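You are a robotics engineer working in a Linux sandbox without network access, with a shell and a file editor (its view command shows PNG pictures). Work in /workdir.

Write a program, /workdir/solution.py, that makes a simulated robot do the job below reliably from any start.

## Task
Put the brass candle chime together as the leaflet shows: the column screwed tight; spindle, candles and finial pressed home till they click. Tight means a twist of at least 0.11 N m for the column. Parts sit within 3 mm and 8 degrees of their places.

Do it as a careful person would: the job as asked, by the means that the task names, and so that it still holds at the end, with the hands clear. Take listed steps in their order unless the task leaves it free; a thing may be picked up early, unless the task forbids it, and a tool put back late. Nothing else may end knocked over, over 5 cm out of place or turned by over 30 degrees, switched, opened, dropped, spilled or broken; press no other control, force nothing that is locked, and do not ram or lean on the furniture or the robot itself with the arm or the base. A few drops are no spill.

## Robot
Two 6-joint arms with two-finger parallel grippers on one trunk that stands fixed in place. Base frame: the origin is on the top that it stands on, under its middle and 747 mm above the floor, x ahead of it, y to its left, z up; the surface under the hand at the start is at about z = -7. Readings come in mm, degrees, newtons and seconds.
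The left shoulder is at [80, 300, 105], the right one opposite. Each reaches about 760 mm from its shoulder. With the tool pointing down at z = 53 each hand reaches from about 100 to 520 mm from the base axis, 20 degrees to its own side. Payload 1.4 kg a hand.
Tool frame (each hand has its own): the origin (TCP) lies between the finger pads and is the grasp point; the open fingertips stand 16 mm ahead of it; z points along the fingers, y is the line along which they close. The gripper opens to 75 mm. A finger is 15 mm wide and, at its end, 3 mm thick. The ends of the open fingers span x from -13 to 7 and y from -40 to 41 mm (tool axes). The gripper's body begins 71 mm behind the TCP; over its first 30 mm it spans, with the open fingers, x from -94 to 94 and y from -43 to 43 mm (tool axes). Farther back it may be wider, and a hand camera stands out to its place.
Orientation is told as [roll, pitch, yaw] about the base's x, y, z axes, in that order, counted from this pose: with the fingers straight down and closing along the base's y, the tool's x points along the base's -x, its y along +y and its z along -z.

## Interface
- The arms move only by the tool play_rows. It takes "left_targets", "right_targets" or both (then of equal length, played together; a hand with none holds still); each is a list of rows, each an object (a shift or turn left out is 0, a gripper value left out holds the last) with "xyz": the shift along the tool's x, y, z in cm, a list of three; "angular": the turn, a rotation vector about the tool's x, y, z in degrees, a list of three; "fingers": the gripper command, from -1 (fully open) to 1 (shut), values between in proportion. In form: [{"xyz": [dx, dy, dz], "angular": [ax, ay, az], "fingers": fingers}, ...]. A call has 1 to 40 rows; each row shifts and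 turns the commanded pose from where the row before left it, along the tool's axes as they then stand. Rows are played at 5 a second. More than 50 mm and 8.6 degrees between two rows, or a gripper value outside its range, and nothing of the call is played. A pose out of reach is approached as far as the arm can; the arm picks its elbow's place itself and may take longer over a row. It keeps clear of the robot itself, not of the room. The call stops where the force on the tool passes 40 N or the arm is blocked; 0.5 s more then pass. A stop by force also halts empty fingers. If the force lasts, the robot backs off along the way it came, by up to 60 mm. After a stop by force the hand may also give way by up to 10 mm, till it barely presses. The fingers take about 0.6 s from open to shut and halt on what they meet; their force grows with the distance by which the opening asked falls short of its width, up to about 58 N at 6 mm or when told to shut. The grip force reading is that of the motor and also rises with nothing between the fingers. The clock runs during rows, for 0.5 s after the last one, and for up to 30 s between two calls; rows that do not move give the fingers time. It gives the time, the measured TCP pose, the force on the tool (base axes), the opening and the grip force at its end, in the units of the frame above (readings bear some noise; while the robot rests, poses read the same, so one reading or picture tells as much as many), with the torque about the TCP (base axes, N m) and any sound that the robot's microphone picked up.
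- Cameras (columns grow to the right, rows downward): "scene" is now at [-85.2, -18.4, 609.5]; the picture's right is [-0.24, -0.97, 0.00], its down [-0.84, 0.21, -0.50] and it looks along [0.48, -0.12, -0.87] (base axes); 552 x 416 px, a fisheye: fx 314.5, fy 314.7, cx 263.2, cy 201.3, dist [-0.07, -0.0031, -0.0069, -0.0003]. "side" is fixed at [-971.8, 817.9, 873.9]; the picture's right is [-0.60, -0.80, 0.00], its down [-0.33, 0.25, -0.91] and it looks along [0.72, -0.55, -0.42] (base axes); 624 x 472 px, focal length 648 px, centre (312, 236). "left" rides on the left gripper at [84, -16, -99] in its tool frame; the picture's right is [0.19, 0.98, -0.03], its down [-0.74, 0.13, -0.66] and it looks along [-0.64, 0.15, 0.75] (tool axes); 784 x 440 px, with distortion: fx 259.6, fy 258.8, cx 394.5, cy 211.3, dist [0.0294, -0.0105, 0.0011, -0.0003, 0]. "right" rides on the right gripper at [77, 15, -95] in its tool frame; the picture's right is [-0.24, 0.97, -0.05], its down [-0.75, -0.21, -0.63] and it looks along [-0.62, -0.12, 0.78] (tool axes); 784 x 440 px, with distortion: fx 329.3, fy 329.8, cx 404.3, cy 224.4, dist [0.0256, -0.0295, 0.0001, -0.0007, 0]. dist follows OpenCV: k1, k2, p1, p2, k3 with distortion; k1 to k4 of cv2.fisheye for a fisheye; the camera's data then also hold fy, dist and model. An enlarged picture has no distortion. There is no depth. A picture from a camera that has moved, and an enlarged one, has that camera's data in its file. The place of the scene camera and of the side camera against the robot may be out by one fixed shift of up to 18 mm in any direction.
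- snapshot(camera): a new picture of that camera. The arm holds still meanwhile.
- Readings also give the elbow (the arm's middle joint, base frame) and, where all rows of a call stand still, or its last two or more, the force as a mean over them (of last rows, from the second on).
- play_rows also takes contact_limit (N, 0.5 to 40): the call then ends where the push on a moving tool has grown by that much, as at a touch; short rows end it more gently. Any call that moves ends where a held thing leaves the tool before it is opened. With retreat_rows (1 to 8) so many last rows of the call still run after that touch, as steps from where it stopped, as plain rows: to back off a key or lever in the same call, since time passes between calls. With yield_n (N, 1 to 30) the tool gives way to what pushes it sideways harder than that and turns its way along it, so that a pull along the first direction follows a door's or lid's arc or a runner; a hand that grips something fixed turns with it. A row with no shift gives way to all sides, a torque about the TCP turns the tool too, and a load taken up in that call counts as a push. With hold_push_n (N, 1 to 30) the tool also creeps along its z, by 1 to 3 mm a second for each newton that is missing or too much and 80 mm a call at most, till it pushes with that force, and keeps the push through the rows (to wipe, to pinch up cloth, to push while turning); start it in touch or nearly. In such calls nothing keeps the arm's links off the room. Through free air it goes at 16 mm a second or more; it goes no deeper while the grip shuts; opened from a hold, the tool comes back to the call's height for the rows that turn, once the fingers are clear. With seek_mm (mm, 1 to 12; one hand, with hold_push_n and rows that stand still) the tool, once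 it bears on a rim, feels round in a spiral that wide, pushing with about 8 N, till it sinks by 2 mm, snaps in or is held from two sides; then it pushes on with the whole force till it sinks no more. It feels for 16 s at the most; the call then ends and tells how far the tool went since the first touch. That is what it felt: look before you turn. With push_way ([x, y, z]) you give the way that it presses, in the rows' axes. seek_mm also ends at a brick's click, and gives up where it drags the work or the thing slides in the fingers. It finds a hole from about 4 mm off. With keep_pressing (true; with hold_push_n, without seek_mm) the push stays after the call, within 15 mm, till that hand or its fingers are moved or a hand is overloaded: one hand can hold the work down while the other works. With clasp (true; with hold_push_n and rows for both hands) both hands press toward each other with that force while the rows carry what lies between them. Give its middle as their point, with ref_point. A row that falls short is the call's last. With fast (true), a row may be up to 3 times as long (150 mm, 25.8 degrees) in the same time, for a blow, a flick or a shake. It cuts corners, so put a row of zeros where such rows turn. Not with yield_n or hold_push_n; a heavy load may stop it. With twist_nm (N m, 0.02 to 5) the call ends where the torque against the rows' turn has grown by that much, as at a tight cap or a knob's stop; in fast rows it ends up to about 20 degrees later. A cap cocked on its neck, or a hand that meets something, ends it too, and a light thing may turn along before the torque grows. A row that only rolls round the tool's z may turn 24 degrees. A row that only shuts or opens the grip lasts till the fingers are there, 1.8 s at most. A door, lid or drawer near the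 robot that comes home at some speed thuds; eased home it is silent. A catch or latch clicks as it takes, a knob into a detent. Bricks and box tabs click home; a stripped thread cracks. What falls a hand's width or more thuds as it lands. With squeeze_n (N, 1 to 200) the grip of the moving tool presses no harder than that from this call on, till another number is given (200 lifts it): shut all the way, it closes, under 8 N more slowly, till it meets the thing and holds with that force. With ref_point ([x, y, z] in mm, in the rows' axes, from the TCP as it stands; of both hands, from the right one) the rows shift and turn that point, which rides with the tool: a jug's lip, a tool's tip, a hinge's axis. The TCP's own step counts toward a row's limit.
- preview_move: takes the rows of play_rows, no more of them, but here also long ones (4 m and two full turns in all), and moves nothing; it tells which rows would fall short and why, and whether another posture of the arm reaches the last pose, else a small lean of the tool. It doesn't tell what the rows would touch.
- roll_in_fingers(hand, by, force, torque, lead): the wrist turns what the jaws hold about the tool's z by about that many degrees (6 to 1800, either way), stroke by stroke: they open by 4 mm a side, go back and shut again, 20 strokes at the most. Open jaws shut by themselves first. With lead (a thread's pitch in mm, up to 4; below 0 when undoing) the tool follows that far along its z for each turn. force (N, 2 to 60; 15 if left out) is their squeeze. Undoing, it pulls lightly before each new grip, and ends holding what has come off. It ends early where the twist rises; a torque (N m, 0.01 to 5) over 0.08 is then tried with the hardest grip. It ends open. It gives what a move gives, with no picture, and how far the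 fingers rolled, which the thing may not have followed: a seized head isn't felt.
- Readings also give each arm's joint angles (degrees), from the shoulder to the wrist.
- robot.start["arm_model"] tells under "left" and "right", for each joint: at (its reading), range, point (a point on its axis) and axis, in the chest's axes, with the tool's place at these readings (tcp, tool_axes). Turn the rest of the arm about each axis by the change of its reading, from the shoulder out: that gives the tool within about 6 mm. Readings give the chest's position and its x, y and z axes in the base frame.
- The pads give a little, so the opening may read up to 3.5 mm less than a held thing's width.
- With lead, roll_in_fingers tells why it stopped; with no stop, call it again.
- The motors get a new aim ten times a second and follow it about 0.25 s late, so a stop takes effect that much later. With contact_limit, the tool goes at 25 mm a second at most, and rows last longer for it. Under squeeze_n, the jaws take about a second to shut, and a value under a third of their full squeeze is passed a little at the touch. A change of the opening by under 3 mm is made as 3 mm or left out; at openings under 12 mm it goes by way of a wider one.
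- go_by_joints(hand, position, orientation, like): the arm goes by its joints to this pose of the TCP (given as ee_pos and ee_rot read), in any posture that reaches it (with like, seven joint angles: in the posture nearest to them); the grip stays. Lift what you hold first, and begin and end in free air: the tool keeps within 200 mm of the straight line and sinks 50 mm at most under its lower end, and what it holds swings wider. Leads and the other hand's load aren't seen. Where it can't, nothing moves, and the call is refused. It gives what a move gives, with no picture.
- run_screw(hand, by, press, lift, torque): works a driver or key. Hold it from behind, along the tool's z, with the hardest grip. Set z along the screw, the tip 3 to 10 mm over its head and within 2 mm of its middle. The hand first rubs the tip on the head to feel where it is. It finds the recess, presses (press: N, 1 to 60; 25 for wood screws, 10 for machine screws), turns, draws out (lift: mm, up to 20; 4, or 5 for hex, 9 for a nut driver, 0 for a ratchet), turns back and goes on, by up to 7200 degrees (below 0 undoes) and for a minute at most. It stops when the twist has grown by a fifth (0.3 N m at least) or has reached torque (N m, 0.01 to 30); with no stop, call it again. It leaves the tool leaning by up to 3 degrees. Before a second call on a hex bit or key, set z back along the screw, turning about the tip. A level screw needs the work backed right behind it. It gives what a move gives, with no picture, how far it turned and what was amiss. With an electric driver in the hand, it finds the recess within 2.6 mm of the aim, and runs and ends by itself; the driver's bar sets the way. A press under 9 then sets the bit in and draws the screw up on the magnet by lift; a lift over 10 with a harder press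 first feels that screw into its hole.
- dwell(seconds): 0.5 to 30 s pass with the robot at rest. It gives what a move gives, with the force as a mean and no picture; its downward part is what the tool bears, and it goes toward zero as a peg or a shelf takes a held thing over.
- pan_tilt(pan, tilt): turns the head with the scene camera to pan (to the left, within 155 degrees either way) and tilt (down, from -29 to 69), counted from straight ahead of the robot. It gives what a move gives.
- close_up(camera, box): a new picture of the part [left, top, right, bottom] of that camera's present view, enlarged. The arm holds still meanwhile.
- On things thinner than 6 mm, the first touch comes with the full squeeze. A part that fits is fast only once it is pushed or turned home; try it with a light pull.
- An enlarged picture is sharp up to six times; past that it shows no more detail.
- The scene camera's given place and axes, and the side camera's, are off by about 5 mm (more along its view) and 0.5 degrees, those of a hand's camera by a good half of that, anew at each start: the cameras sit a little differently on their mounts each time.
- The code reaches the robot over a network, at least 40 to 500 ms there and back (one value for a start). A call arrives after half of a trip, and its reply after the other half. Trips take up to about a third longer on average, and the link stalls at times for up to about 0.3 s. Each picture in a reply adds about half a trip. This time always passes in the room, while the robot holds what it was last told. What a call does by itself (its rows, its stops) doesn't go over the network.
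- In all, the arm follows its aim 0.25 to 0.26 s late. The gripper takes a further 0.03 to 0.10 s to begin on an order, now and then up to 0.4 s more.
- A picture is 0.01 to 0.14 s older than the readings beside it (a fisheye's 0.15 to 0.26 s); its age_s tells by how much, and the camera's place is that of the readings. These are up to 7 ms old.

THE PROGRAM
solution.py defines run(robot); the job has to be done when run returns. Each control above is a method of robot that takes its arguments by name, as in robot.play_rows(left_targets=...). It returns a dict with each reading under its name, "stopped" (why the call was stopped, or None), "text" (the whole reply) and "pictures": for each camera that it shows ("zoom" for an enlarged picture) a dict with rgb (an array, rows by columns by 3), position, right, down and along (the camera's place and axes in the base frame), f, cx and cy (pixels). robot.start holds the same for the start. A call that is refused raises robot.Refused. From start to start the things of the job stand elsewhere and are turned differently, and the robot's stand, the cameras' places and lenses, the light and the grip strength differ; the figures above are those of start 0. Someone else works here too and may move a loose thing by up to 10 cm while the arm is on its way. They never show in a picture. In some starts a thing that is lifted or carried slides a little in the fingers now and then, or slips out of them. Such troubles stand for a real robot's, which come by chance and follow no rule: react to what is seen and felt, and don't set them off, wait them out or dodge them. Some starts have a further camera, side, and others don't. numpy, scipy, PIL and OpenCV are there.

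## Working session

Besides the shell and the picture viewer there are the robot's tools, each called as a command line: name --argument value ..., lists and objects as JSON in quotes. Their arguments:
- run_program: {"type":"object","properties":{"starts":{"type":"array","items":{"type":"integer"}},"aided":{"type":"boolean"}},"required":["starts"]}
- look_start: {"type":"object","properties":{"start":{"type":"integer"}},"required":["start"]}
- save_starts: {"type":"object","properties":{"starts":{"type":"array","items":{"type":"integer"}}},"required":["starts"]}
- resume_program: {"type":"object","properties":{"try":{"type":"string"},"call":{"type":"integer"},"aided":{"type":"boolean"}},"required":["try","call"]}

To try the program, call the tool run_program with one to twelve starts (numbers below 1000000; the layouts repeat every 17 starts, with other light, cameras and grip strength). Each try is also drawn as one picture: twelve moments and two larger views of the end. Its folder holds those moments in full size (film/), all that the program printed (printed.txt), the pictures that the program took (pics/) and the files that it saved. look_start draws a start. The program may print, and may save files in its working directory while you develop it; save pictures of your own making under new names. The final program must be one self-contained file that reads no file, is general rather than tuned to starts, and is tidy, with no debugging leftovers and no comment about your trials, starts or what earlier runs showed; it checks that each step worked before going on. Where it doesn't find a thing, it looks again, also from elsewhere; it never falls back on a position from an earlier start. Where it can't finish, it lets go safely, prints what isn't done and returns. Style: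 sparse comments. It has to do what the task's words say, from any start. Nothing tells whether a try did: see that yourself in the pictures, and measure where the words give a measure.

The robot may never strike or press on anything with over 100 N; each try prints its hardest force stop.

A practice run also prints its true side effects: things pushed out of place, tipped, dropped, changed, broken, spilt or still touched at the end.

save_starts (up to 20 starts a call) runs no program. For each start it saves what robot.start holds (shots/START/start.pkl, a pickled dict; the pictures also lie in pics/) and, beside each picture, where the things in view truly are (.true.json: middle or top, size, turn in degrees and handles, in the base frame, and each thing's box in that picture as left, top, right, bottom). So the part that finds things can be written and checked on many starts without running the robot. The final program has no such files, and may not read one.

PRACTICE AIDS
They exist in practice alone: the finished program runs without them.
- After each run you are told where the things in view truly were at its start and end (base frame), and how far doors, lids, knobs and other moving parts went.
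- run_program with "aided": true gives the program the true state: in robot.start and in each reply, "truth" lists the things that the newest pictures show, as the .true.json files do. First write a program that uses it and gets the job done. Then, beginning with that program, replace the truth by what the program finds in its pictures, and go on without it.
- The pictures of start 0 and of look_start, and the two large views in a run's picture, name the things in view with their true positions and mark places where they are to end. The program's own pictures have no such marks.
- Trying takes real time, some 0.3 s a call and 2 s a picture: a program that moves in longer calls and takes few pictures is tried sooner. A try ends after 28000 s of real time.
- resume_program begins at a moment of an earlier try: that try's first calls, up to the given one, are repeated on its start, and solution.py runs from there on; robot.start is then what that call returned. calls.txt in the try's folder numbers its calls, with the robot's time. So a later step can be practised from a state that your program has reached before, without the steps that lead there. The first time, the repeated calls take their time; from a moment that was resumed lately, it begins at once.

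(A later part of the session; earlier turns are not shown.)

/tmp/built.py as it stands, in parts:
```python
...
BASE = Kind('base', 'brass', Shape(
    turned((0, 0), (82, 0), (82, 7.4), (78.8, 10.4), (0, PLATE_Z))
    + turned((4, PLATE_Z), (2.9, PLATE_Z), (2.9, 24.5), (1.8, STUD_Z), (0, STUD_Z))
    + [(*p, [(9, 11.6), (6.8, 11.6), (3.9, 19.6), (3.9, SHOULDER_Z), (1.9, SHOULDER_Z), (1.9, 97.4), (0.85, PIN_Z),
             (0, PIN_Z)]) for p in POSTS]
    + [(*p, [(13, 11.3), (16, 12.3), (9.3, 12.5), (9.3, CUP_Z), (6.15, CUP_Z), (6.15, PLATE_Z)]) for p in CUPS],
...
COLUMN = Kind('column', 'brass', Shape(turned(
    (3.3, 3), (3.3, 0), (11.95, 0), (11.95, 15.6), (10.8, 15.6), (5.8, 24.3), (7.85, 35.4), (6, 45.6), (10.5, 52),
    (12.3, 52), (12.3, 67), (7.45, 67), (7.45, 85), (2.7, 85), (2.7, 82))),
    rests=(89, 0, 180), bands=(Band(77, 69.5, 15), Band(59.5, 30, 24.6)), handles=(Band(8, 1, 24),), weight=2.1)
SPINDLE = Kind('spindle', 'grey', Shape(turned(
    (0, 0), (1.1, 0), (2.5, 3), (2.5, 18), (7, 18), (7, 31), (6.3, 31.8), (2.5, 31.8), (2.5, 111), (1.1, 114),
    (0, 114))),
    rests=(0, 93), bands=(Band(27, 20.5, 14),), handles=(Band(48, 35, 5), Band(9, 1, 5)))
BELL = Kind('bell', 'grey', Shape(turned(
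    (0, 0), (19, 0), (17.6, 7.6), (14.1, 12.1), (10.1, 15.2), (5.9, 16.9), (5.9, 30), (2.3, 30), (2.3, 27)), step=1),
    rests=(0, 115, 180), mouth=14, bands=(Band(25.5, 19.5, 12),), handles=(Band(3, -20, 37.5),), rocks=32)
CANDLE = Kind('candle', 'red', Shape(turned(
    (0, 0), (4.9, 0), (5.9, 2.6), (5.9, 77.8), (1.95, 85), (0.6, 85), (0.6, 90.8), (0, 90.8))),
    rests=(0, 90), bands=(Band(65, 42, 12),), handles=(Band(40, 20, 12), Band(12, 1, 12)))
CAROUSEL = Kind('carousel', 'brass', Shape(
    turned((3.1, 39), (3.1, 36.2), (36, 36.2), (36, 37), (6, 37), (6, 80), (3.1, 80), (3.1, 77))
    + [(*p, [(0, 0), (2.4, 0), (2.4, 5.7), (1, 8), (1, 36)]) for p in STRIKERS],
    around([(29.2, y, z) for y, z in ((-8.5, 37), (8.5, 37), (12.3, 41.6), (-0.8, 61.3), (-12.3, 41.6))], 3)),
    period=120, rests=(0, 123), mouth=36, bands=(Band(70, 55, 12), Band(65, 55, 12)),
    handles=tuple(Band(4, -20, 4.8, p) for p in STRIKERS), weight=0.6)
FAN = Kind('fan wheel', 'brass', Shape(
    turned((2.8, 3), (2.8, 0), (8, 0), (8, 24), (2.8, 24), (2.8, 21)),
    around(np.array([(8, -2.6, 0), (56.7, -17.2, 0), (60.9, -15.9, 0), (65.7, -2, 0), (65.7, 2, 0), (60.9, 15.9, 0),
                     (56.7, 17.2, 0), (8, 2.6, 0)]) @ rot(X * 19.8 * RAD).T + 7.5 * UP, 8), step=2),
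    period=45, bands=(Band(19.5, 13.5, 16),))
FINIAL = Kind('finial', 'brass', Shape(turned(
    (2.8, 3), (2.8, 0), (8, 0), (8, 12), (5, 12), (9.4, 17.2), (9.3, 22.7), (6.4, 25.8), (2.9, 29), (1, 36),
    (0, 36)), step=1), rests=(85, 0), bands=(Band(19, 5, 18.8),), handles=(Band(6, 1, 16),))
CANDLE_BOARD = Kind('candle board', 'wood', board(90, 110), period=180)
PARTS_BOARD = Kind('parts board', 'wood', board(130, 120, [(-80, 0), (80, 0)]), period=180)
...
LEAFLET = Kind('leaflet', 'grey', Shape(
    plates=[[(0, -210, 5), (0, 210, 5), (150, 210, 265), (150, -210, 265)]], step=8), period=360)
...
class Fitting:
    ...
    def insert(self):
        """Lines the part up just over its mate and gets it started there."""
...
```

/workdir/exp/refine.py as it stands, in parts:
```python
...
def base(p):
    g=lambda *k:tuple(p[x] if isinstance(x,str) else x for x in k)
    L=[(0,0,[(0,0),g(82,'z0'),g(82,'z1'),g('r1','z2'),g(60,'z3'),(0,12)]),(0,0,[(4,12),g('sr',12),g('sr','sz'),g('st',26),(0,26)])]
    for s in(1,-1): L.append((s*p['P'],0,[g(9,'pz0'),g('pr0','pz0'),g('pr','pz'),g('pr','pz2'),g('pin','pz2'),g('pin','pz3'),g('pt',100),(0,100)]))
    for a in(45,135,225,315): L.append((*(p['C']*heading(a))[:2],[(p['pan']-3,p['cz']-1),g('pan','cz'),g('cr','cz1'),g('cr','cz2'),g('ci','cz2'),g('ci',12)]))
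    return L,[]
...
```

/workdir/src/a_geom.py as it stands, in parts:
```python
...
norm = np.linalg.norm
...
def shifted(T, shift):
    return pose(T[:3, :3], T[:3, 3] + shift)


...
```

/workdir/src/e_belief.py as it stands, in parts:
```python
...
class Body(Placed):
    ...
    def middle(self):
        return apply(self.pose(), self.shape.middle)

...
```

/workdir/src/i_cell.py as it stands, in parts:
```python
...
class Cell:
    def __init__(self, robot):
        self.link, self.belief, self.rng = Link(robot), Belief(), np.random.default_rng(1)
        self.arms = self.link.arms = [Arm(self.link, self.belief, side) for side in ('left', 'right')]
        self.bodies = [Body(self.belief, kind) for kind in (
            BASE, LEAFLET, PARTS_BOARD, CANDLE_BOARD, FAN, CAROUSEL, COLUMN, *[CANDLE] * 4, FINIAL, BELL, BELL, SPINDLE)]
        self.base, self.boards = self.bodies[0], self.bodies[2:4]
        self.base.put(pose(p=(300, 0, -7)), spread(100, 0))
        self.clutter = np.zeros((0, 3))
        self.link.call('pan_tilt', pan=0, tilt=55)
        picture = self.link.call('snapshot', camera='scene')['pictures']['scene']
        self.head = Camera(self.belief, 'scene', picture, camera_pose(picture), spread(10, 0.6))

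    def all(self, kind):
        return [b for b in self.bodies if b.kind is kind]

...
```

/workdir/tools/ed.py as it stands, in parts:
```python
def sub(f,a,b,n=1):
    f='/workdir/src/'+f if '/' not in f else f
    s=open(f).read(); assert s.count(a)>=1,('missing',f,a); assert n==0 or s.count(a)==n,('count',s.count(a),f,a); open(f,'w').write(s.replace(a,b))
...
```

```bash
cd /workdir/src && cat j_plan.py k_work.py
```

```text
from i_cell import *  # DEV


# ---------------------------------------------------------------- choosing grasps

SPINS = spin(2, np.arange(0, 360, 12))
SLANTS = [0] + [way * a for a in (12, 24, 36, 46, 54, 62, 72, 82, 90, 100, 112, 124) for way in (1, -1)]
PAD_SPOTS = [(0, 0, 5), (0, 0, 9), (0, 0, 11), (0, 0, 13), (3, 0, 13)]
HOVER, LIFT, SPARE, SNUG, HARDEST = 55, 35, 16, 9, 32
NO_PLAN = math.inf, None, None
UNSURE = 100                # the cost of a move after which a part still cannot be fitted at once


@dataclass
class Grasp:
    arm: Arm
    hold: np.ndarray        # the tool's pose in the part's frame
    part: np.ndarray        # that frame, as it stood when the grasp was chosen
    band: Band
    spare: float = SPARE    # how much wider than the part the fingers open
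    slant: float = 0        # between the fingers and the part's axis
    cost: float = 0

    def tool(self, body):
        return (body.pose() if body.kind is CAROUSEL else realigned(self.part, body.pose())) @ self.hold


def present_grasp(arm):
    return Grasp(arm, inv(arm.held.local()), arm.held.pose(), Band(0, 0, arm.opening))


def holds_for(band, slant):
    """The tool's poses at the band, from the deepest grip to one with the very corners of the pads."""
    room = band.height - band.lowest - 5.5 * abs(math.sin(slant * RAD))
    least = 15.5 - room / math.cos(slant * RAD) if abs(slant) < 50 else 0
    spots = np.unique(np.maximum(PAD_SPOTS, least * UP), axis=0)
    return np.array([raised(spin(1, 180 - slant), band.height) @ pose(p=-spot) for spot in spots])


def grasps(cell, body, T, anyhow=False):
    """For each arm, band and slant, the best way to take the body from the pose T."""
    spins = pose(T[:3, :3].T @ frame(T[:3, 2], UP)) @ (SPINS if T[2, 2] > 0.8 else spin(2, np.arange(0, 360, 4)))
    spaces = [Space(cell, arm, body, alone=True) for arm in cell.arms]
    for slant, band, space in itertools.product(SLANTS, body.kind.bands + body.kind.handles * anyhow, spaces):
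        space.load, space.target, best = None, apply(T, body.shape.skin), None
        holds = (pose(p=(*band.place, 0)) @ spins @ holds_for(band, slant)[:, None]).reshape(-1, 4, 4)
        tools = T @ holds
        paths = np.stack([tools, backed(tools, 20), backed(tools, HOVER), raised(tools, LIFT)], 1)
        extra = 0.7 * (np.arange(len(holds)) // len(spins)) + 8 * abs(tools[:, 2, 1])
        for spare in (SPARE, SNUG):
            space.opening = band.width + spare
            cost, k = space.cheapest(paths, extra + 3 * (spare == SNUG), best.cost if best else math.inf)
            if k is not None:
                best = Grasp(space.arm, holds[k], T, band, spare, slant, cost)
        if best:
            yield best


def turning_grasp(cell, body, drop):
    """The grasp from which a hand can go farthest clockwise round the standing body, and how far that is."""
    parts, found = (body.pose() @ SPINS)[::-1], []
    spaces = [Space(cell, arm, body, alone=True) for arm in cell.arms]
    for slant, band, space in itertools.product((0, 6, -6, 14, -14, 24, -24), body.kind.bands, spaces):
        space.opening, hold = band.width + SPARE, holds_for(band, slant)[0]
        q = space.arm.solve(np.stack([raised(parts @ hold, h) for h in (-drop, 2)], 1))
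        fine = [space.arm.slack(pair).min() > 3 and space.clearance(pair[0], 2) > 12 for pair in q]
        for k, part in enumerate(parts):
            count = (fine[k:] + fine[:k] + [False]).index(False)
            if count > 2 and space.arm.slack(space.arm.solve(backed(part @ hold, HOVER))) > 1:
                cost = abs(slant) + 15 * space.arm.awkward(np.roll(q, -k, 0)[:count]).max() - 12 * count
                found.append((Grasp(space.arm, hold, part, band, cost=cost), 12 * (count - 1)))
    return min(found, key=lambda pair: pair[0].cost, default=(None, 0))


def placing(space, body, local, width, goal, seat=None, bound=math.inf):
    """The cost of lowering a body held at local to the goal, and the goal turned to suit that; None if none does."""
    space.opening, space.load, space.target = width + SNUG, apply(local, body.shape.skin), None
    goals, rise = goal @ SPINS, seat.meet - seat.home + 20 if seat else LIFT
    tools = goals @ inv(local)
    extra = 8 * abs(tools[:, 2, 1])
    if seat and seat.finish == 'press':
        q = space.arm.solve(tools)
        give = torques_from(q, HARDEST, local[:3, 3]) / STIFFNESS
        extra += 12 * ramp(space.arm.slack(q - give), 2, -6) + np.nan_to_num(norm(give, axis=1)) / 15
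    cost, k = space.cheapest(np.stack([tools, raised(tools, rise / 2), raised(tools, rise)], 1), extra, bound)
    return cost, None if k is None else goals[k]


def best_transfer(cell, body, T, options, goals, seat=None):
    """The cheapest of these grasps that can bring the body from T to one of the goals: cost, grasp, goal's index."""
    mates = cell.mates_of(seat) if seat else ()
    best, spaces = NO_PLAN, {arm: Space(cell, arm, body, mates, alone=True) for arm in cell.arms}
    for grasp in options:
        start = grasp.cost + (grasp.slant / 35) ** 2
        if start - grasp.cost > best[0]:
            break
        local = inv(grasp.part @ grasp.hold) @ T
        for k, goal in enumerate(goals):
            cost, goal = placing(spaces[grasp.arm], body, local, grasp.band.width, goal, seat, best[0] - start)
            if goal is not None:
                best = start + cost, grasp, k
    return best


def to_seat(cell, body, T, seats, options=None):
    goals = [cell.base.pose() @ seat.pose() for seat in seats]
    return best_transfer(cell, body, T, options or grasps(cell, body, T), goals, seats[0])


@contextmanager
def foreseen(cell, body):
    """Pretends that the steps before the body's are done, and gives its seats."""
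    saved, count = cell.belief.save(), len(cell.base.riders)
    try:
        while (seats := cell.open_seats())[0].kind is not body.kind:
            cell.attach(cell.loose(seats[0].kind)[0], seats[0], cell.base.pose() @ seats[0].pose())
        yield seats
    finally:
        while len(cell.base.riders) > count:
            cell.base.riders.pop().carrier = None
        cell.belief.restore(saved)


def free_spots(cell, body):
    """Level places with room round them, the roomiest and nearest to the base first."""
    grid = table_grid(20, cell.table() + 20).reshape(-1, 3)
    grid = grid[(grid[:, 0] > 140) & (grid[:, 0] < 480) & (abs(grid[:, 1]) < 520)]
    things = [b.skin() for b in cell.bodies if b.known and b is not body] + [GUARDED.skin, FIXED.skin, cell.clutter]
    room = cKDTree(np.vstack(things)[:, :2]).query(grid[:, :2])[0]
    grid[:, 2] = cell.floor(grid)
    cramped = ramp(norm(abs(grid[:, :2]) - SHOULDER, axis=1), 220, 100)
    costs, spots = 0.12 * abs(norm(grid - cell.base.middle(), axis=1) - 220) - np.minimum(room, 80) + 40 * cramped, []
    for k in np.argsort(costs):
        if room[k] > max(body.shape.cage[-1, 0] + 18, 0.8 * body.shape.radius) and all(norm(grid[k] - p) > 70 for p in spots):
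            spots.append(grid[k])
    return spots[:12]


def resting_poses(cell, body, tilt, arms):
    """Ways to put the body down at that tilt, the most promising first: on its side, with its top toward an arm."""
    rolls = [spin(1, tilt) @ spin(2, roll) @ pose(p=-body.shape.middle) for roll in (0, body.kind.period / 2)]
    height, k = min((-apply(T, body.shape.skin)[:, 2].min(), k) for k, T in enumerate(rolls))
    height += 4 * bool(body.carrier)        # the fingers may reach a little lower than was planned
    ranked = []
    for rank, spot in enumerate(free_spots(cell, body)):
        for arm, turn in itertools.product(arms, range(-135, 181, 45)) if tilt else [(arms[0], 0)]:
            T = pose(frame(UP, arm.mount[:3, 3] - spot), spot + height * UP) @ spin(2, turn) @ rolls[k]
            ranked.append((rank + abs(turn) / 20, T))
    return [T for _, T in sorted(ranked, key=lambda pair: pair[0])[:80]]


def to_spot(cell, body, options):
    """The cost, grasp and pose for putting the body where it is easier to fit from; upright if that can be done."""
    arms, found = [arm for arm in cell.arms if any(grasp.arm is arm for grasp in options)], [NO_PLAN]
    tilts = sorted({body.kind.rocks, *body.kind.rests} - {180}, reverse=bool(body.kind.slimness > 3))
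    for tilt in tilts if arms else []:
        for goal in resting_poses(cell, body, tilt, arms):
            cost, grasp, _ = best_transfer(cell, body, body.pose(), options, [goal])
            if grasp:
                settled = goal if tilt > body.kind.rocks else pose(p=(*goal[:2, 3], *cell.floor(goal[None, :3, 3])))
                with foreseen(cell, body) as seats:
                    then = to_seat(cell, body, settled, seats)[0]
                found.append((cost + min(then, UNSURE + len(found)), grasp, goal))
            if sum(plan[0] < UNSURE for plan in found) == 4 or len(found) > 16:
                break
        if any(plan[0] < UNSURE for plan in found):
            break
    return min(found, key=lambda plan: plan[0])


def way_out(cell, body):
    """A pinch on any bit of a part that has no proper grasp, and the shift that draws it toward open space."""
    leans = [pose(), *(spin(2, turn) @ spin(1, tilt) for tilt in (18, 36) for turn in range(0, 360, 45))]
    turns, best = (np.array(leans)[:, None] @ spin(1, 180) @ SPINS).reshape(-1, 4, 4), NO_PLAN
    spaces, spots = [Space(cell, arm, body, alone=True) for arm in cell.arms], np.array(free_spots(cell, body))

    def hindrance(shift):
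        room = min(spaces[0].load_clearance(body.skin() + share * shift) - 12 * share for share in (0.2, 0.4, 0.7, 1))
        return norm(spots - body.middle() - shift, axis=1).min() - 8 * room

    shifts = sorted(ring(60, 12, 16), key=hindrance)[:3]
    for space, width, share, shift in itertools.product(spaces, (12, 26, 40), (0.5, 0.2, 0.8), shifts):
        space.opening = width + SPARE
        tools = backed(pose(p=body.point(2 * share * body.shape.middle[2])) @ turns, 13)
        paths = np.stack([tools, backed(tools, 20), backed(tools, HOVER), pose(p=shift) @ tools], 1)
        cost, k = space.cheapest(paths, 8 * abs(tools[:, 2, 1]) + 10 * abs(share - 0.5), best[0])
        if k is not None:
            best = cost, Grasp(space.arm, inv(body.pose()) @ tools[k], body.pose(), Band(0, 0, width)), shift
    return best[1:]
from j_plan import *  # DEV


# ---------------------------------------------------------------- taking things up and putting them down

def gripping(arm):
    kind = arm.held.kind
    return any(max(band.width - 6, 1) < arm.opening < band.width + 4 for band in kind.bands + kind.handles)


def sliding(shift):
    return spread((shift, 0.05, shift), (0.15, 2.5 * shift, 0.15))


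def look_at_load(cell, arm):
    """Sees how the part sits in the hand; it may have slid or swung between the pads."""
    body = arm.held
    for slide in (2, 7):
        body.estimate.loosen(sliding(slide))
        if gripping(arm) and cell.sight(body, cell.look(arm.camera, body), least=0.5, widest=3):
            return
    raise Setback(f'the {body.kind.name} was not seen in the {arm.side} hand')


def look_around(cell, arm, middle, but=None):
    """Makes sure that nothing near the middle has been moved."""
    near = [b for b in cell.bodies
            if b is not but and b.kind is not LEAFLET and norm(b.middle() - middle) < 130 + b.shape.radius]
    if not cell.check(cell.link.view(arm.camera, middle + ring(130, 0, 24), 30), near):
        raise Setback('something has been moved')


def reach_for(cell, body, grasp):
    """Brings the open fingers round the body."""
    arm = grasp.arm

    def tool(back):
        return backed(grasp.tool(body), back)

    def look(least=0.55):
        before, close = tool(0), cell.look(arm.camera, body)
        if not cell.sight(body, close, least=least, widest=3) and not body.fitted:
            wide = cell.link.view(arm.camera, body.skin(), 30)
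            body.found = bool(wide and cell.identify(body, wide, body.pose()) or cell.sight(body, close, widest=1))
            if not body.found or norm(offset(tool(0), before) / spread(12, 15)) > 1:
                raise Setback(f'the {body.kind.name} is not where it was')

    cell.park(cell.other(arm))
    arm.open_to(grasp.band.width + grasp.spare)
    cell.go(arm, arm.solve(tool(HOVER)))
    look(0.55 if body.fitted else 0.7)
    look_around(cell, arm, body.middle(), but=body)
    space = Space(cell, arm, body)
    if min(space.clearance(arm.solve(tool(back)), NIMBLE) for back in (0, 15, 30, 45)) < TIGHT / 2:
        raise Setback(f'there is too little room round the {body.kind.name}')
    arm.settle(tool(24), 2, 2)
    look()
    for within in (1.6, 1.6, 3):
        arm.ease(tool(0), 1.3)
        look()
        dev.log('grasp miss', offset(tool(0), arm.pose())[:3] @ arm.pose()[:3, :3])  # DEV
        if norm(offset(tool(0), arm.pose())[:3]) < within:
            return
    raise Setback(f'the fingers did not get round the {body.kind.name}')


def take_hold(cell, body, grasp):
    arm = grasp.arm
    reach_for(cell, body, grasp)
    arm.open_to(0)
    dev.log('closed', arm.opening, grasp.band.width, arm.force)  # DEV
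    band = pose(p=(*grasp.band.place, grasp.band.height))
    local = inv(arm.pose()) @ body.pose() @ band
    local = pose(swing(local[:3, 2], local[:3, 2] * (1, 0, 1)) @ local[:3, :3], local[:3, 3] * (1, 0, 1)) @ inv(band)
    if body.fitted:
        cell.base.riders.remove(body)
    body.put(arm.pose() @ local, spread((1.2, 0.5, 1.2), (1, 3, 2)), arm)
    arm.held = body
    if not gripping(arm):
        raise Setback(f'the fingers missed the {body.kind.name}')


def pick(cell, body, grasp):
    take_hold(cell, body, grasp)
    local = body.local()  # DEV
    grasp.arm.glide(raised(grasp.arm.pose(), LIFT), 6)
    look_at_load(cell, grasp.arm)
    dev.log('in hand', offset(body.local(), local) / spread(1, 1), grasp.arm.opening)  # DEV


def withdraw(cell, arm, body):
    """Draws the open hand off the body, backward or upward as there is room."""
    T, space = arm.pose(), Space(cell, arm, body)
    ways = [unit(share * UP - (1 - share) * T[:3, 2]) for share in (0, 0.3, 0.5, 0.7, 1)]
    paths = np.array([[shifted(T, way * far * share) for share in (0.3, 0.6, 1)] for far in (HOVER, 25) for way in ways])
    best = space.cheapest(paths, 0.3 * np.arange(len(paths)))[1]
    arm.glide(backed(T, 25) if best is None else paths[best, -1], 7)


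def let_go(cell, arm):
    """Lets the part's weight down, opens the hand and draws it away."""
    body, arm.held = arm.held, None
    arm.follow([arm.angles()] * 2)
    before = arm.pose()  # DEV
    space = Space(cell, arm, body)
    space.opening += SPARE
    arm.open_to(arm.opening + (SPARE if space.clearance(arm.angles(), NIMBLE) > TIGHT else SNUG))
    dev.log('opened', offset(arm.pose(), before)[:3], arm.force)  # DEV
    withdraw(cell, arm, body)


def put_down(cell, arm, goal):
    body = arm.held
    goal = placing(Space(cell, arm), body, body.local(), arm.opening, goal)[1]
    if goal is None:
        raise Setback(f'the {body.kind.name} cannot be put down there')

    def tool(height):
        return raised(goal, height) @ inv(body.local())

    cell.go(arm, arm.solve(tool(LIFT)))
    look_at_load(cell, arm)
    look_around(cell, arm, goal[:3, 3])
    arm.settle(tool(12), 1.5, 2)
    for height in range(-3, -16, -4):
        before = body.middle()[2]
        arm.glide(tool(height), 4)
        dev.log('down', height, offset(body.pose(), goal) / spread(1, 1), arm.force)  # DEV
        if before - body.middle()[2] < 2:
            break
    cell.set_down(body, body.pose())
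    let_go(cell, arm)
    body.found = bool(cell.sight(body, cell.link.view(arm.camera, body.skin(), 30)))
    dev.log('stands', body.found, dev.off(body))  # DEV


def draw_out(cell, body):
    grasp, shift = way_out(cell, body)
    if not grasp:
        body.found = False
        raise Setback(f'the {body.kind.name} cannot be got at')
    arm = grasp.arm
    dev.log('PUT drag', body.kind.name, arm.side, shift)  # DEV
    reach_for(cell, body, grasp)
    body.found = False
    arm.open_to(0)
    arm.glide(shifted(arm.pose(), shift), 6)
    arm.glide(raised(arm.pose(), 2 - shift[2]), 4)
    arm.open_to(grasp.band.width + SPARE)
    withdraw(cell, arm, None)
```

```bash
cd /workdir/src && cat l_fit.py m_main.py dev.py
```

```text
from k_work import *  # DEV


# ---------------------------------------------------------------- fitting a part

class Fitting:
    """Brings the part that an arm holds to its seat, watched by all cameras that can see it."""

    def __init__(self, cell, arm, seat):
        self.cell, self.arm, self.body, self.seat = cell, arm, arm.held, seat
        self.mates = cell.mates_of(seat)
        self.guide = self.mates[:3][-1]
        self.cameras, self.turn, self.clicks = [arm.camera, cell.head], self.body.pose(), cell.link.clicks

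    def frame(self):
        """The base's frame, as the guiding part stands on it."""
        return self.guide.pose() @ inv(self.guide.seat.pose()) if self.guide.fitted else self.guide.pose()

    def tool(self, height):
        return realigned(self.turn, self.frame() @ self.seat.pose(height)) @ inv(self.body.local())

    def tip(self):
        """Where part and mate meet."""
        return apply(self.frame(), (*self.seat.place, self.seat.meet + self.body.kind.mouth))

    def place(self):
        """How far the part's mouth is off the mate's axis, and the part's height."""
        mouth = self.body.kind.mouth
        return apply(inv(self.frame() @ self.seat.pose(mouth)), self.body.point(mouth))

    def post_watcher(self):
        """Sets the other hand's camera across the first one's line of sight."""
        cell, arm, tip = self.cell, self.arm, self.tip()
        watcher, home = cell.other(arm), arm.solve(self.tool(self.seat.home))
        postures, ways = cell.viewpoints(watcher, tip, 170, 420, 8, 55, 20000)
        along = unit((arm.camera.pose()[:3, 3] - tip)[:2])
        costs = (4 * (unit(ways[:, :2]) @ along) ** 2 + 2 * unit(ways)[:, 2] + norm(ways, axis=1) / 120
                 + watcher.awkward(postures))
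        marks = np.vstack([tip + ring(7, z, 6) for z in (-12, -3, 8, 20)])
        beside = [home, home - arm.burden(home, HARDEST * (self.seat.finish == 'press')) / STIFFNESS]
        if any(cell.go_to_best(watcher, postures, costs, beside=beside,
                               test=lambda q: cell.sees(watcher, q, marks, [self.guide, self.body]) > share)
               for share in (0.85, 0.5)):
            self.cameras.append(watcher.camera)

    def measure(self):
        """Places part and mates by all cameras at once; the views have to agree."""
        cell, body = self.cell, self.body
        for arm in cell.arms:
            arm.shake(0.03)
        points = np.vstack([body.skin(), self.tip() + ring(22, -22, 60), self.tip() - 50 * UP])
        views = [view for camera in self.cameras if (view := cell.link.view(camera, points, 8))]
        if any([cell.sight(mate, view, widest=3) is False for view in views for mate in self.mates[:1]]):
            raise Setback('the base is not where it was')
        for mate in self.mates[1:]:
            cell.sight(mate, *views, least=0.5, widest=1)
        views = [view for view in views if (trace := cell.trace(view, body, body.pose())) and len(trace) > 35]
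        if all(view.camera is not cell.head for view in views):
            self.cameras = [camera for camera in self.cameras if camera.carrier]
        for slide in (0.3, 5):
            body.estimate.loosen(sliding(slide) if body.carrier is self.arm else spread((0, 0, slide), 0))
            if cell.sight(body, *views, least=0.5, widest=3):
                dev.log('measured', len(views), self.place(), dev.rel(body))  # DEV
                return
        raise Setback(f'the {body.kind.name} was not seen at its place')

    def approach(self):
        cell, arm, seat, body = self.cell, self.arm, self.seat, self.body
        space = Space(cell, arm, mates=self.mates, alone=True)
        self.turn = placing(space, body, body.local(), arm.opening, self.frame() @ seat.pose(), seat)[1]
        if self.turn is None:
            raise Setback(f'the {body.kind.name} cannot be fitted as it is held')
        cell.park(cell.other(arm))
        space = Space(cell, arm)
        stops = [q for q in space.above(arm.solve(self.tool(seat.meet + 20))) if space.clearance(q) > 14]
        if stops:
            cell.go(arm, min(stops, key=lambda q: abs((arm.tool_at(q) @ body.local())[2, 3] - cell.table() - 130)))
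        look_around(cell, arm, cell.base.point(0))
        look_at_load(cell, arm)
        cell.go(arm, arm.solve(self.tool(seat.meet + 20)))
        self.post_watcher()
        for camera in self.cameras:
            if camera.carrier and not cell.check(cell.look(camera, cell.base), [cell.base]):
                raise Setback('the base is not where it was')
        self.measure()

    def lower(self):
        """Lowers the part; where it lands on the rim, circles with a light push till it drops in."""
        arm, T = self.arm, self.tool(self.seat.meet - 10)
        for radius in (0, 1.5, 2.5, 3.5, 5):
            if radius:
                arm.follow(arm.solve(np.array([shifted(T, p) for p in ring(radius, 0, 12)])) + arm.trim)
            else:
                arm.glide(T, 2.5)
            dev.log('lowered', radius, self.place(), arm.force, dev.rel(self.body))  # DEV
            if self.place()[2] < self.seat.meet - 4:
                return True
        return False

    def insert(self):
        """Lines the part up just over its mate and gets it started there."""
        arm, seat = self.arm, self.seat
        for _ in range(3):
            for _ in range(3):
                arm.settle(self.tool(seat.meet + 6), 0.7, 4)
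                self.measure()
                if norm(self.place()[:2]) < 0.9:
                    break
            if self.lower():
                return
            arm.glide(self.tool(seat.meet + 10), 4)
        raise Setback(f'the {self.body.kind.name} does not go in')

    def push(self, forces):
        """Bears down with one force after another till the part clicks, and eases off."""
        q, last = self.arm.solve(self.tool(max(self.place()[2] - 1, self.seat.home))) + self.arm.trim, 0
        for force in forces:
            if self.cell.link.clicks == self.clicks:
                self.arm.follow([q] * 8, np.r_[np.linspace(last, force, 7)[1:], force, force])
                dev.log('pushed', force, self.place(), self.arm.force, dev.rel(self.body))  # DEV
                last = force
        self.arm.follow([q] * 7, np.r_[np.linspace(last, 0, 7)[1:], 0])

    def finish(self):
        cell, arm, seat, body = self.cell, self.arm, self.seat, self.body
        try:
            arm.glide(self.tool(seat.home - 4), 4)
            self.push(range(8, HARDEST + 1, 4) if seat.finish == 'press' else [2])
            dev.log('seated', self.place(), dev.rel(body))  # DEV
        finally:
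            if gripping(arm):
                T = self.frame() @ seat.pose(max(self.place()[2], seat.home))
                cell.attach(body, seat, realigned(body.pose(), T))
                let_go(cell, arm)
        self.measure()
        clicked = cell.link.clicks > self.clicks
        body.secure = seat.finish == 'press' and clicked or seat.finish == 'hang' and self.place()[2] < seat.home + 2.5
        if not body.secure and seat.finish != 'screw':
            raise Setback(f'the {body.kind.name} is not home yet')


def screw_tight(cell, body):
    """Turns the column clockwise, stroke by stroke, till it resists with well over the twist asked for."""
    def height():
        return apply(inv(cell.base.pose()), body.point(0))[2]

    def go_round(start, end, lower):
        part = realigned(grasp.part, cell.base.pose() @ body.seat.pose(height() - lower))
        angles = np.linspace(start, end, int(abs(end - start) / 8.1) + 2)[1:]
        arm.follow(arm.solve(part @ spin(2, -angles) @ grasp.hold))

    def resistance(count):
        """The least of the latest twists, beyond the friction of the joints."""
        return min(twists[-count:]) - min(np.median(twists), 0.12)

    def look():
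        cell.base.estimate.loosen(spread((0.7, 0.7, 0), (0, 0, 5)) * body.secure)
        body.estimate.loosen(spread((0, 0, 1), 0))
        view = cell.look(arm.camera, cell.base)
        if not cell.check(view, [cell.base]):
            raise Setback('the base is not where it was')
        cell.sight(body, view)

    grasp, sweep = turning_grasp(cell, body, height() - body.seat.home + 3)
    if not grasp:
        raise Setback('no hand can turn the column')
    arm, twists = grasp.arm, [0.1] * 3
    reach_for(cell, body, grasp)
    for _ in range(int(6 * 360 / sweep)):
        turn = 0
        try:
            arm.open_to(0)
            while turn < sweep and not body.secure and abs(arm.opening - grasp.band.width) < 5:
                go_round(turn, turn := min(turn + (4 if resistance(1) > 0.07 else 16), sweep), 2)
                twists.append(arm.moment[2])
                body.secure = resistance(2) > 1.5 * TIGHT_TWIST
        finally:
            arm.open_to(grasp.band.width + SPARE)
        dev.log('stroke', turn, twists[-13:], height(), dev.rel(body))  # DEV
        if body.secure or not turn:
            break
        go_round(turn, 0, 0)
        look()
    withdraw(cell, arm, body)
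    look()
    dev.log('screwed', body.secure, height(), dev.rel(body))  # DEV
    body.secure &= height() < body.seat.home + 2
    if not body.secure:
        raise Setback('the column is not tight yet')
    body.put(cell.base.pose() @ body.seat.pose(), spread(0.2, 0.2), cell.base)
from l_fit import *  # DEV


# ---------------------------------------------------------------- the job

PATIENCE = 16               # tries for each part


def set_aside(cell, arm):
    goal = to_spot(cell, arm.held, [present_grasp(arm)])[2]
    if goal is None:
        raise Setback(f'there is no place for the {arm.held.kind.name}')
    dev.log('PUT', arm.held.kind.name, goal[:3, 3], goal[:3, 2])  # DEV
    put_down(cell, arm, goal)


def use_load(cell, arm):
    """Fits the part in the hand if it is due and suitably held, or else puts it where it is easier to take."""
    body, seats = arm.held, cell.open_seats()
    k = to_seat(cell, body, body.pose(), seats, [present_grasp(arm)])[2] if seats[0].kind is body.kind else None
    if k is None:
        return set_aside(cell, arm)
    fitting = Fitting(cell, arm, seats[k])
    fitting.approach()
    fitting.insert()
    fitting.finish()


def refit(cell, body):
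    """Takes hold of a part that sits short of home and pushes it again."""
    grasp = to_seat(cell, body, body.pose(), [body.seat])[1]
    if not grasp:
        raise Setback(f'the {body.kind.name} cannot be gripped where it sits')
    take_hold(cell, body, grasp)
    Fitting(cell, grasp.arm, body.seat).finish()


def boxed_in(cell, body):
    """Whether the growing chime would leave no easy way to take this later part."""
    if norm(body.middle() - cell.base.middle()) > 260:
        return False
    with foreseen(cell, body):
        later = next((grasp.cost for grasp in grasps(cell, body, body.pose()) if grasp.cost < 8), math.inf)
    return later > 8 and any(grasp.cost < 6 for grasp in grasps(cell, body, body.pose(), anyhow=True))


def next_pick(cell):
    """The part to take up next and the grasp for it: to fit it, to put it better, or to get it out of the way."""
    def moving(part):
        return *to_spot(cell, part, list(grasps(cell, part, part.pose(), anyhow=True))), part

    seats = cell.open_seats()
    due, plans = cell.loose(seats[0].kind), []
    others = [b for b in cell.bodies if b.known and not (b.fitted or b.kind.flat or b in due)]
    for body in others:
        if boxed_in(cell, body) and (plan := moving(body))[0] < UNSURE:
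            return body, plan[1]
    for body in due:
        if all(plan[0] > 4 for plan in plans):
            plans.append((*to_seat(cell, body, body.pose(), seats), body))
    for body in due:
        if all(plan[0] > 20 for plan in plans):
            plans.append(moving(body))
    for body in sorted(others, key=lambda b: norm(b.middle() - due[0].middle())):
        if not any(plan[1] for plan in plans) and norm(body.middle() - due[0].middle()) < 70 + body.shape.radius:
            plans.append(moving(body))
    _, grasp, _, body = min(plans, key=lambda plan: plan[0])
    dev.S['cost'] = min(plan[0] for plan in plans)  # DEV
    return body, grasp


def advance(cell):
    """Does the next thing that the state of the job calls for."""
    if not all(arm.calibrated for arm in cell.arms):
        if not cell.base.known:
            cell.find_missing(cell.panorama())
        return cell.calibrate(next(arm for arm in cell.arms if not arm.calibrated))
    for body in cell.base.riders:
        if not body.secure:
            if not cell.base.known:
                cell.survey(cell.base)
            return (screw_tight if body.seat.finish == 'screw' else refit)(cell, body)
    cell.survey(cell.base, *cell.loose(cell.open_seats()[0].kind))
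    dev.checkpoint(cell, 'next ' + cell.open_seats()[0].kind.name)  # DEV
    arm = next((arm for arm in cell.arms if arm.held), None)
    if arm:
        look_at_load(cell, arm)
    else:
        body, grasp = next_pick(cell)
        if not grasp:
            return draw_out(cell, body)
        dev.log('PLAN', body.kind.name, dev.S.pop('cost', -1), grasp.arm.side, grasp.slant, grasp.band.width, grasp.spare, grasp.cost, dev.off(body))  # DEV
        pick(cell, body, grasp)
    use_load(cell, arm or grasp.arm)


def recover(cell):
    """Gets the hands clear after a setback and notes what has slipped out of them."""
    for arm in cell.arms:
        body = arm.held
        if body and not gripping(arm):
            body.put(body.pose(), spread(30, 30))
            arm.held, body.found = None, False
        if not arm.held and arm.closed:
            arm.open_to(arm.opening + SPARE)
        if Space(cell, arm).clearance(arm.angles()) < 10:
            if arm.held:
                arm.glide(raised(arm.pose(), 20), 5)
            else:
                withdraw(cell, arm, None)


def leave(cell):
    """Gets the hands empty and away, and takes a last look at the chime."""
    for arm in sorted(cell.arms, key=lambda arm: bool(arm.held)):
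        if arm.held:
            set_aside(cell, arm)
        cell.park(arm)
    view = cell.base.known and cell.look(cell.head, cell.base, *cell.base.riders)
    for body in cell.base.riders:
        if cell.sight(body, view, least=0.35, widest=1) is False:
            print(f'The {body.kind.name} was not seen in its place at the end.')


def attempt(cell, *steps):
    """Takes the steps in turn; False if one fails. The postures in which it did are shunned for a while."""
    try:
        for step in steps:
            step(cell)
    except (Setback, ValueError, LookupError) as setback:
        print('Setback:', setback)
        dev.setback(setback)  # DEV
        for arm in cell.arms:
            arm.failed += [arm.angles()] * (not arm.is_parked())
        return False
    return True


def undone(cell):
    done = [b.seat for b in cell.base.riders if b.secure]
    return [seat.kind.name for seats in STEPS for seat in seats if seat not in done]


def work(cell):
    tries, fine = 0, True
    while (left := undone(cell)) and tries < PATIENCE:
        tries, fine = tries + 1, attempt(cell, advance) if fine else attempt(cell, recover, advance)
        if undone(cell) != left:
            tries = 0
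            for arm in cell.arms:
                arm.failed.clear()
    if not any(attempt(cell, recover, leave) for _ in range(4)):
        print('The hands are not clear.')
    print('Not fitted: ' + ', '.join(left) if left else 'The chime is put together.')


def run(robot):
    cell = Cell(robot)
    cell.rise()
    work(cell)
"""Development aids; never part of the final program."""
import os,pickle,time,copy,resource
import numpy as np, cv2
cv2.setNumThreads(1)
np.set_printoptions(precision=2,suppress=True,linewidth=200)
S=dict(n=0,k=0,t0=time.time(),truth={},sim=0,out='.',echo=False,views=[],all=[])
def fmt(x):
    if isinstance(x,(float,np.floating)): return '%.2f'%x
    if isinstance(x,(list,tuple)): return '['+' '.join(fmt(y) for y in x)+']'
    return str(x)
def log(*a):
    s='%d|%d|%d '%(S['n'],time.time()-S['t0'],time.process_time())+' '.join(fmt(x) for x in a)
    if S['echo']: print(s)
    else: open(S['out']+'/log.txt','a').write(s+'\n')
def draw(traces):
    ims={}
    for t in traces:
        im=ims.setdefault(id(t.view),np.ascontiguousarray(t.view.rgb[...,::-1]))
        uv=t.pixels(t.body.pose())[0]
        for a,h in zip(uv,getattr(t,'hits',np.ones(len(uv)))): cv2.circle(im,tuple((a*16).clip(-1e6,1e6).astype(int)),14,(0,255,0) if h else (255,0,255),-1,16,4)
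    return list(ims.values())
def off(body):
    """believed middle minus the nearest true one"""
    T=[t for t in S['all'] if t['name'].endswith(body.kind.name)]
    if not T: return '?'
    t=min(T,key=lambda t:np.linalg.norm(body.middle()-t['centre']))
    return 'off %s tilt %.0f/%d'%((body.middle()-t['centre']).round(1),np.degrees(np.arccos(np.clip(body.axis()[2],-1,1))),t['tilt'])
def note(truth):
    if not truth: return
    S['truth']=truth; keep=[]
    for t in S['all']:
        same=[u for u in truth if u['name']==t['name']]
        most={'chime candle':4,'bell':2}.get(t['name'],1)
        if len(same)+sum(u['name']==t['name'] for u in keep)<most and all(np.linalg.norm(np.subtract(u['centre'],t['centre']))>5 for u in same): keep.append(t)
    S['all']=list(truth)+keep
def show(traces,tag,*more):
  for t in traces:
    S['k']+=1; wide=t.scale*t.body.shape.radius<70 or t.view.size[0]>800
    if wide and tag=='sight' and t.support>.55 and len(traces)==1: return
    log(' ',tag,'#%d'%S['k'],'%s/%s:%.2f(%d,%.2f)'%(t.view.camera.name[0],t.body.kind.name[:4]+t.body.kind.name[7:8],t.support,len(t),t.share),*[m.round(1) if isinstance(m,np.ndarray) else m for m in more*(t is traces[-1])])
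    os.makedirs(S['out']+'/dbg',exist_ok=True)
    if S.get('cell') and t.support>.5 and t.view.camera.carrier and t.body.kind.name in ('candle','carousel','fan wheel','finial','spindle') and os.path.exists('/workdir/v/DUMP'): dump(t)
    cv2.imwrite(S['out']+'/dbg/%04d.jpg'%S['k'],draw([t])[0],[1,85])
class Tap:
    """Counts calls and records replies."""
    def __init__(s,robot):
        s.start=robot.start; s.Refused=robot.Refused; s._r=robot; note(robot.start.get('truth'))
        s._f=open('replies.pkl','wb'); s._rec('start',{},robot.start)
    def _rec(s,name,k,r):
        r=dict(r)
        if 'pictures' in r: r['pictures']={c:dict(p,rgb=p['rgb'].shape) for c,p in r['pictures'].items()}
        pickle.dump((S['n'],name,k,r),s._f); s._f.flush()
    def __getattr__(s,name):
        if name.startswith('_'): raise AttributeError(name)
        def f(**k):
            S['n']+=1
            if S['n']>1500 or os.path.exists('/workdir/v/STOP'): raise SystemError('dev limit')
            try: r=getattr(s._r,name)(**k)
            except s.Refused as e: log('REFUSED',name,e); s._rec(name,k,{'refused':str(e)}); raise
            s._rec(name,k,r)
            note(r.get('truth'))
            odd=[l for l in r['text'].split('\n') if not l.startswith(('left_','right_','time_s','chest','head pan','taken')) and 'joints allow' not in l and 'of its own' not in l]
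            if odd or r['stopped']: log('  >>',name,r['stopped'],odd)
            return r
        return f
def checkpoint(c,tag):
    S['cell']=c
    who=lambda x:None if x is None else (c.arms+c.bodies).index(x)
    import c_parts; seats=sum(c_parts.STEPS,[])
    pickle.dump(dict(saved=c.belief.save(),found=[b.found for b in c.bodies],secure=[b.secure for b in c.bodies],carrier=[who(b.carrier) for b in c.bodies],seat=[b.seat and seats.index(b.seat) for b in c.bodies],riders=[who(b) for b in c.base.riders],
      clutter=c.clutter,arms=[(a.aim,a.trim,who(a.held),a.calibrated) for a in c.arms],reading={k:v for k,v in c.link.reading.items() if k!='pictures'},all=S['all'],first=S.get('first',os.getcwd())),open('ck%d.pkl'%S['n'],'wb'))
    log('CHECKPOINT',tag)
def resume(Cell,run,n,robot=None):
    import sys,c_parts; sys.path.insert(0,'/workdir/tools'); import rec
    W=pickle.load(open('/workdir/runs/%s/ck%d.pkl'%(run,n),'rb')); c=Cell(rec.Replay(W['first'],False)); who=lambda i:None if i is None else (c.arms+c.bodies)[i]; seats=sum(c_parts.STEPS,[])
    c.link.reading=W['reading']
    for a,(aim,trim,held,cal) in zip(c.arms,W['arms']): a.read(); a.aim,a.trim,a.held,a.calibrated=aim,trim,who(held),cal
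    c.belief.restore(W['saved']); c.clutter=W['clutter']; c.base.riders=[who(i) for i in W['riders']]
    for b,f,k,s in zip(c.bodies,W['found'],W['carrier'],W['seat']): b.found,b.carrier,b.seat=f,who(k),None if s is None else seats[s]
    for b,s in zip(c.bodies,W.get('secure',())): b.secure=s
    S.update(n=n,all=W['all'],first=W['first'])
    if robot: c.link.robot=Tap(robot)
    return c
def mem(): return resource.getrusage(resource.RUSAGE_SELF).ru_maxrss//1024
def rel(body):
    """true middle of the nearest thing of that kind against the base's axis and foot"""
    T=[t for t in S['all'] if t['name'].endswith(body.kind.name)]; B=[t for t in S['all'] if t['name']=='chime base']
    if not T or not B: return '?'
    t=min(T,key=lambda t:np.linalg.norm(body.middle()-t['centre'])); b=B[0]
    return 'true r%.0f h%.0f y%.0f t%d'%(np.linalg.norm(np.subtract(t['centre'],b['centre'])[:2]),t['foot_top_z'][0]-b['foot_top_z'][0],t['yaw'],t['tilt'])
def dump(t):
    from e_belief import inv,apply,unhidden
    C=inv(t.view.camera.pose()); b=t.body; hid=~unhidden(apply(C@b.pose(),b.shape.skin),np.zeros(3),[(s,C@T) for s,T in S['cell'].solids([b])])
    pickle.dump(dict(M=C@b.pose(),f=t.view.f,centre=t.view.centre,png=cv2.imencode('.png',t.view.rgb)[1],hidden=b.shape.skin[hid],shown=b.shape.skin[~hid],held=b.carrier is t.view.camera.carrier),open('/workdir/v/sights/%s_%s_%04d.pkl'%(b.kind.name.replace(' ',''),os.path.basename(os.getcwd()),S['k']),'wb'))

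def setback(e):
    import traceback
    log('SETBACK',e)
    if type(e).__name__!='Setback': log('BUG',traceback.format_exc()); print(traceback.format_exc()[-600:])

def clumsy(M,names):
    """practice of the recovery: lets each of these parts fall once"""
    names=list(names); use=M.use_load
    def f(cell,arm):
        b=arm.held
        if b.kind.name not in names: return use(cell,arm)
        names.remove(b.kind.name); sp=M.Space(cell,arm); rng=cell.rng
        for _ in range(3000):
            q=arm.angles()+rng.normal(0,1,6)*(15,15,15,30,30,30); T=arm.tool_at(q)@b.local(); p=M.apply(T,b.shape.middle)
            if 50<p[2]<110 and 170<p[0]<440 and M.norm(p-b.middle())<200 and (T[2,2]<.3 or b.kind.name!='bell') and (T[2,2]>.9 or b.kind.name not in('fan wheel','carousel')) and sp.clearance(q)>14: cell.go(arm,q); break
        arm.open_to(45); log('THUD dropped',b.kind.name,b.middle()); raise M.Setback('dropped')
    M.use_load=f
```

```bash
cd /workdir && python3 tools/build.py /tmp/built.py -u; grep -n "\bre\.\|suppress\|contextmanager" src/?_*.py | head; cat tools/ed.py; df -h /workdir | tail -1; du -sh runs
```

```text
unused run
unused re
unused numpy
unused __len__
long 1308 BASE, LEAFLET, PARTS_BOARD, CANDLE_BOARD, FAN, CAROUSEL, COL
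long 1754 if room[k] > max(body.shape.cage[-1, 0] + 18, 0.8 * body.sha
long 1899 paths = np.array([[shifted(T, way * far * share) for share i
2287 lines
src/a_geom.py:5:from contextlib import contextmanager, suppress
src/f_arm.py:230:            with suppress(Setback):
src/j_plan.py:110:@contextmanager
def sub(f,a,b,n=1):
    f='/workdir/src/'+f if '/' not in f else f
    s=open(f).read(); assert s.count(a)>=1,('missing',f,a); assert n==0 or s.count(a)==n,('count',s.count(a),f,a); open(f,'w').write(s.replace(a,b))
def redef(f,name,text):
    """replace def/class `name` (as the header begins, e.g. 'def fit(') by text"""
    f='/workdir/src/'+f if '/' not in f else f
    L=open(f).read().split('\n'); I=[i for i,l in enumerate(L) if l.strip().startswith(name)]; assert len(I)==1,(name,I)
    i=I[0]; ind=len(L[i])-len(L[i].lstrip()); j=i+1
    while j<len(L) and (not L[j].strip() or len(L[j])-len(L[j].lstrip())>ind): j+=1
    while not L[j-1].strip(): j-=1
    if not text.strip():
        while j<len(L) and not L[j].strip(): j+=1
        L[i:j]=[]
    else: L[i:j]=text.strip('\n').split('\n')
    open(f,'w').write('\n'.join(L))
/dev/vda        252G  6.7G   75G   9% /
4.8G	runs
```

```bash
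cd /workdir && cat > /tmp/e.py <<'EOF'
import sys; sys.path.insert(0,'/workdir/tools')
from ed import *
sub('a_geom.py','import re\n','')
sub('i_cell.py',"""            BASE, LEAFLET, PARTS_BOARD, CANDLE_BOARD, FAN, CAROUSEL, COLUMN, *[CANDLE] * 4, FINIAL, BELL, BELL, SPINDLE)]
""","""            BASE, LEAFLET, PARTS_BOARD, CANDLE_BOARD,
            FAN, CAROUSEL, COLUMN, *[CANDLE] * 4, FINIAL, BELL, BELL, SPINDLE)]
""")
sub('j_plan.py',"""    costs, spots = 0.12 * abs(norm(grid - cell.base.middle(), axis=1) - 220) - np.minimum(room, 80) + 40 * cramped, []
    for k in np.argsort(costs):
        if room[k] > max(body.shape.cage[-1, 0] + 18, 0.8 * body.shape.radius) and all(norm(grid[k] - p) > 70 for p in spots):
""","""    costs = 0.12 * abs(norm(grid - cell.base.middle(), axis=1) - 220) - np.minimum(room, 80) + 40 * cramped
    needed, spots = max(body.shape.cage[-1, 0] + 18, 0.8 * body.shape.radius), []
    for k in np.argsort(costs):
        if room[k] > needed and all(norm(grid[k] - p) > 70 for p in spots):
""")
sub('k_work.py',"""    paths = np.array([[shifted(T, way * far * share) for share in (0.3, 0.6, 1)] for far in (HOVER, 25) for way in ways])
""","""    paths = np.array([[shifted(T, way * far * share) for share in (0.3, 0.6, 1)]
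                      for far in (HOVER, 25) for way in ways])
""")
EOF
python3 /tmp/e.py && python3 tools/build.py /workdir/solution.py -u
```

```text
unused run
unused numpy
unused __len__
2289 lines
```

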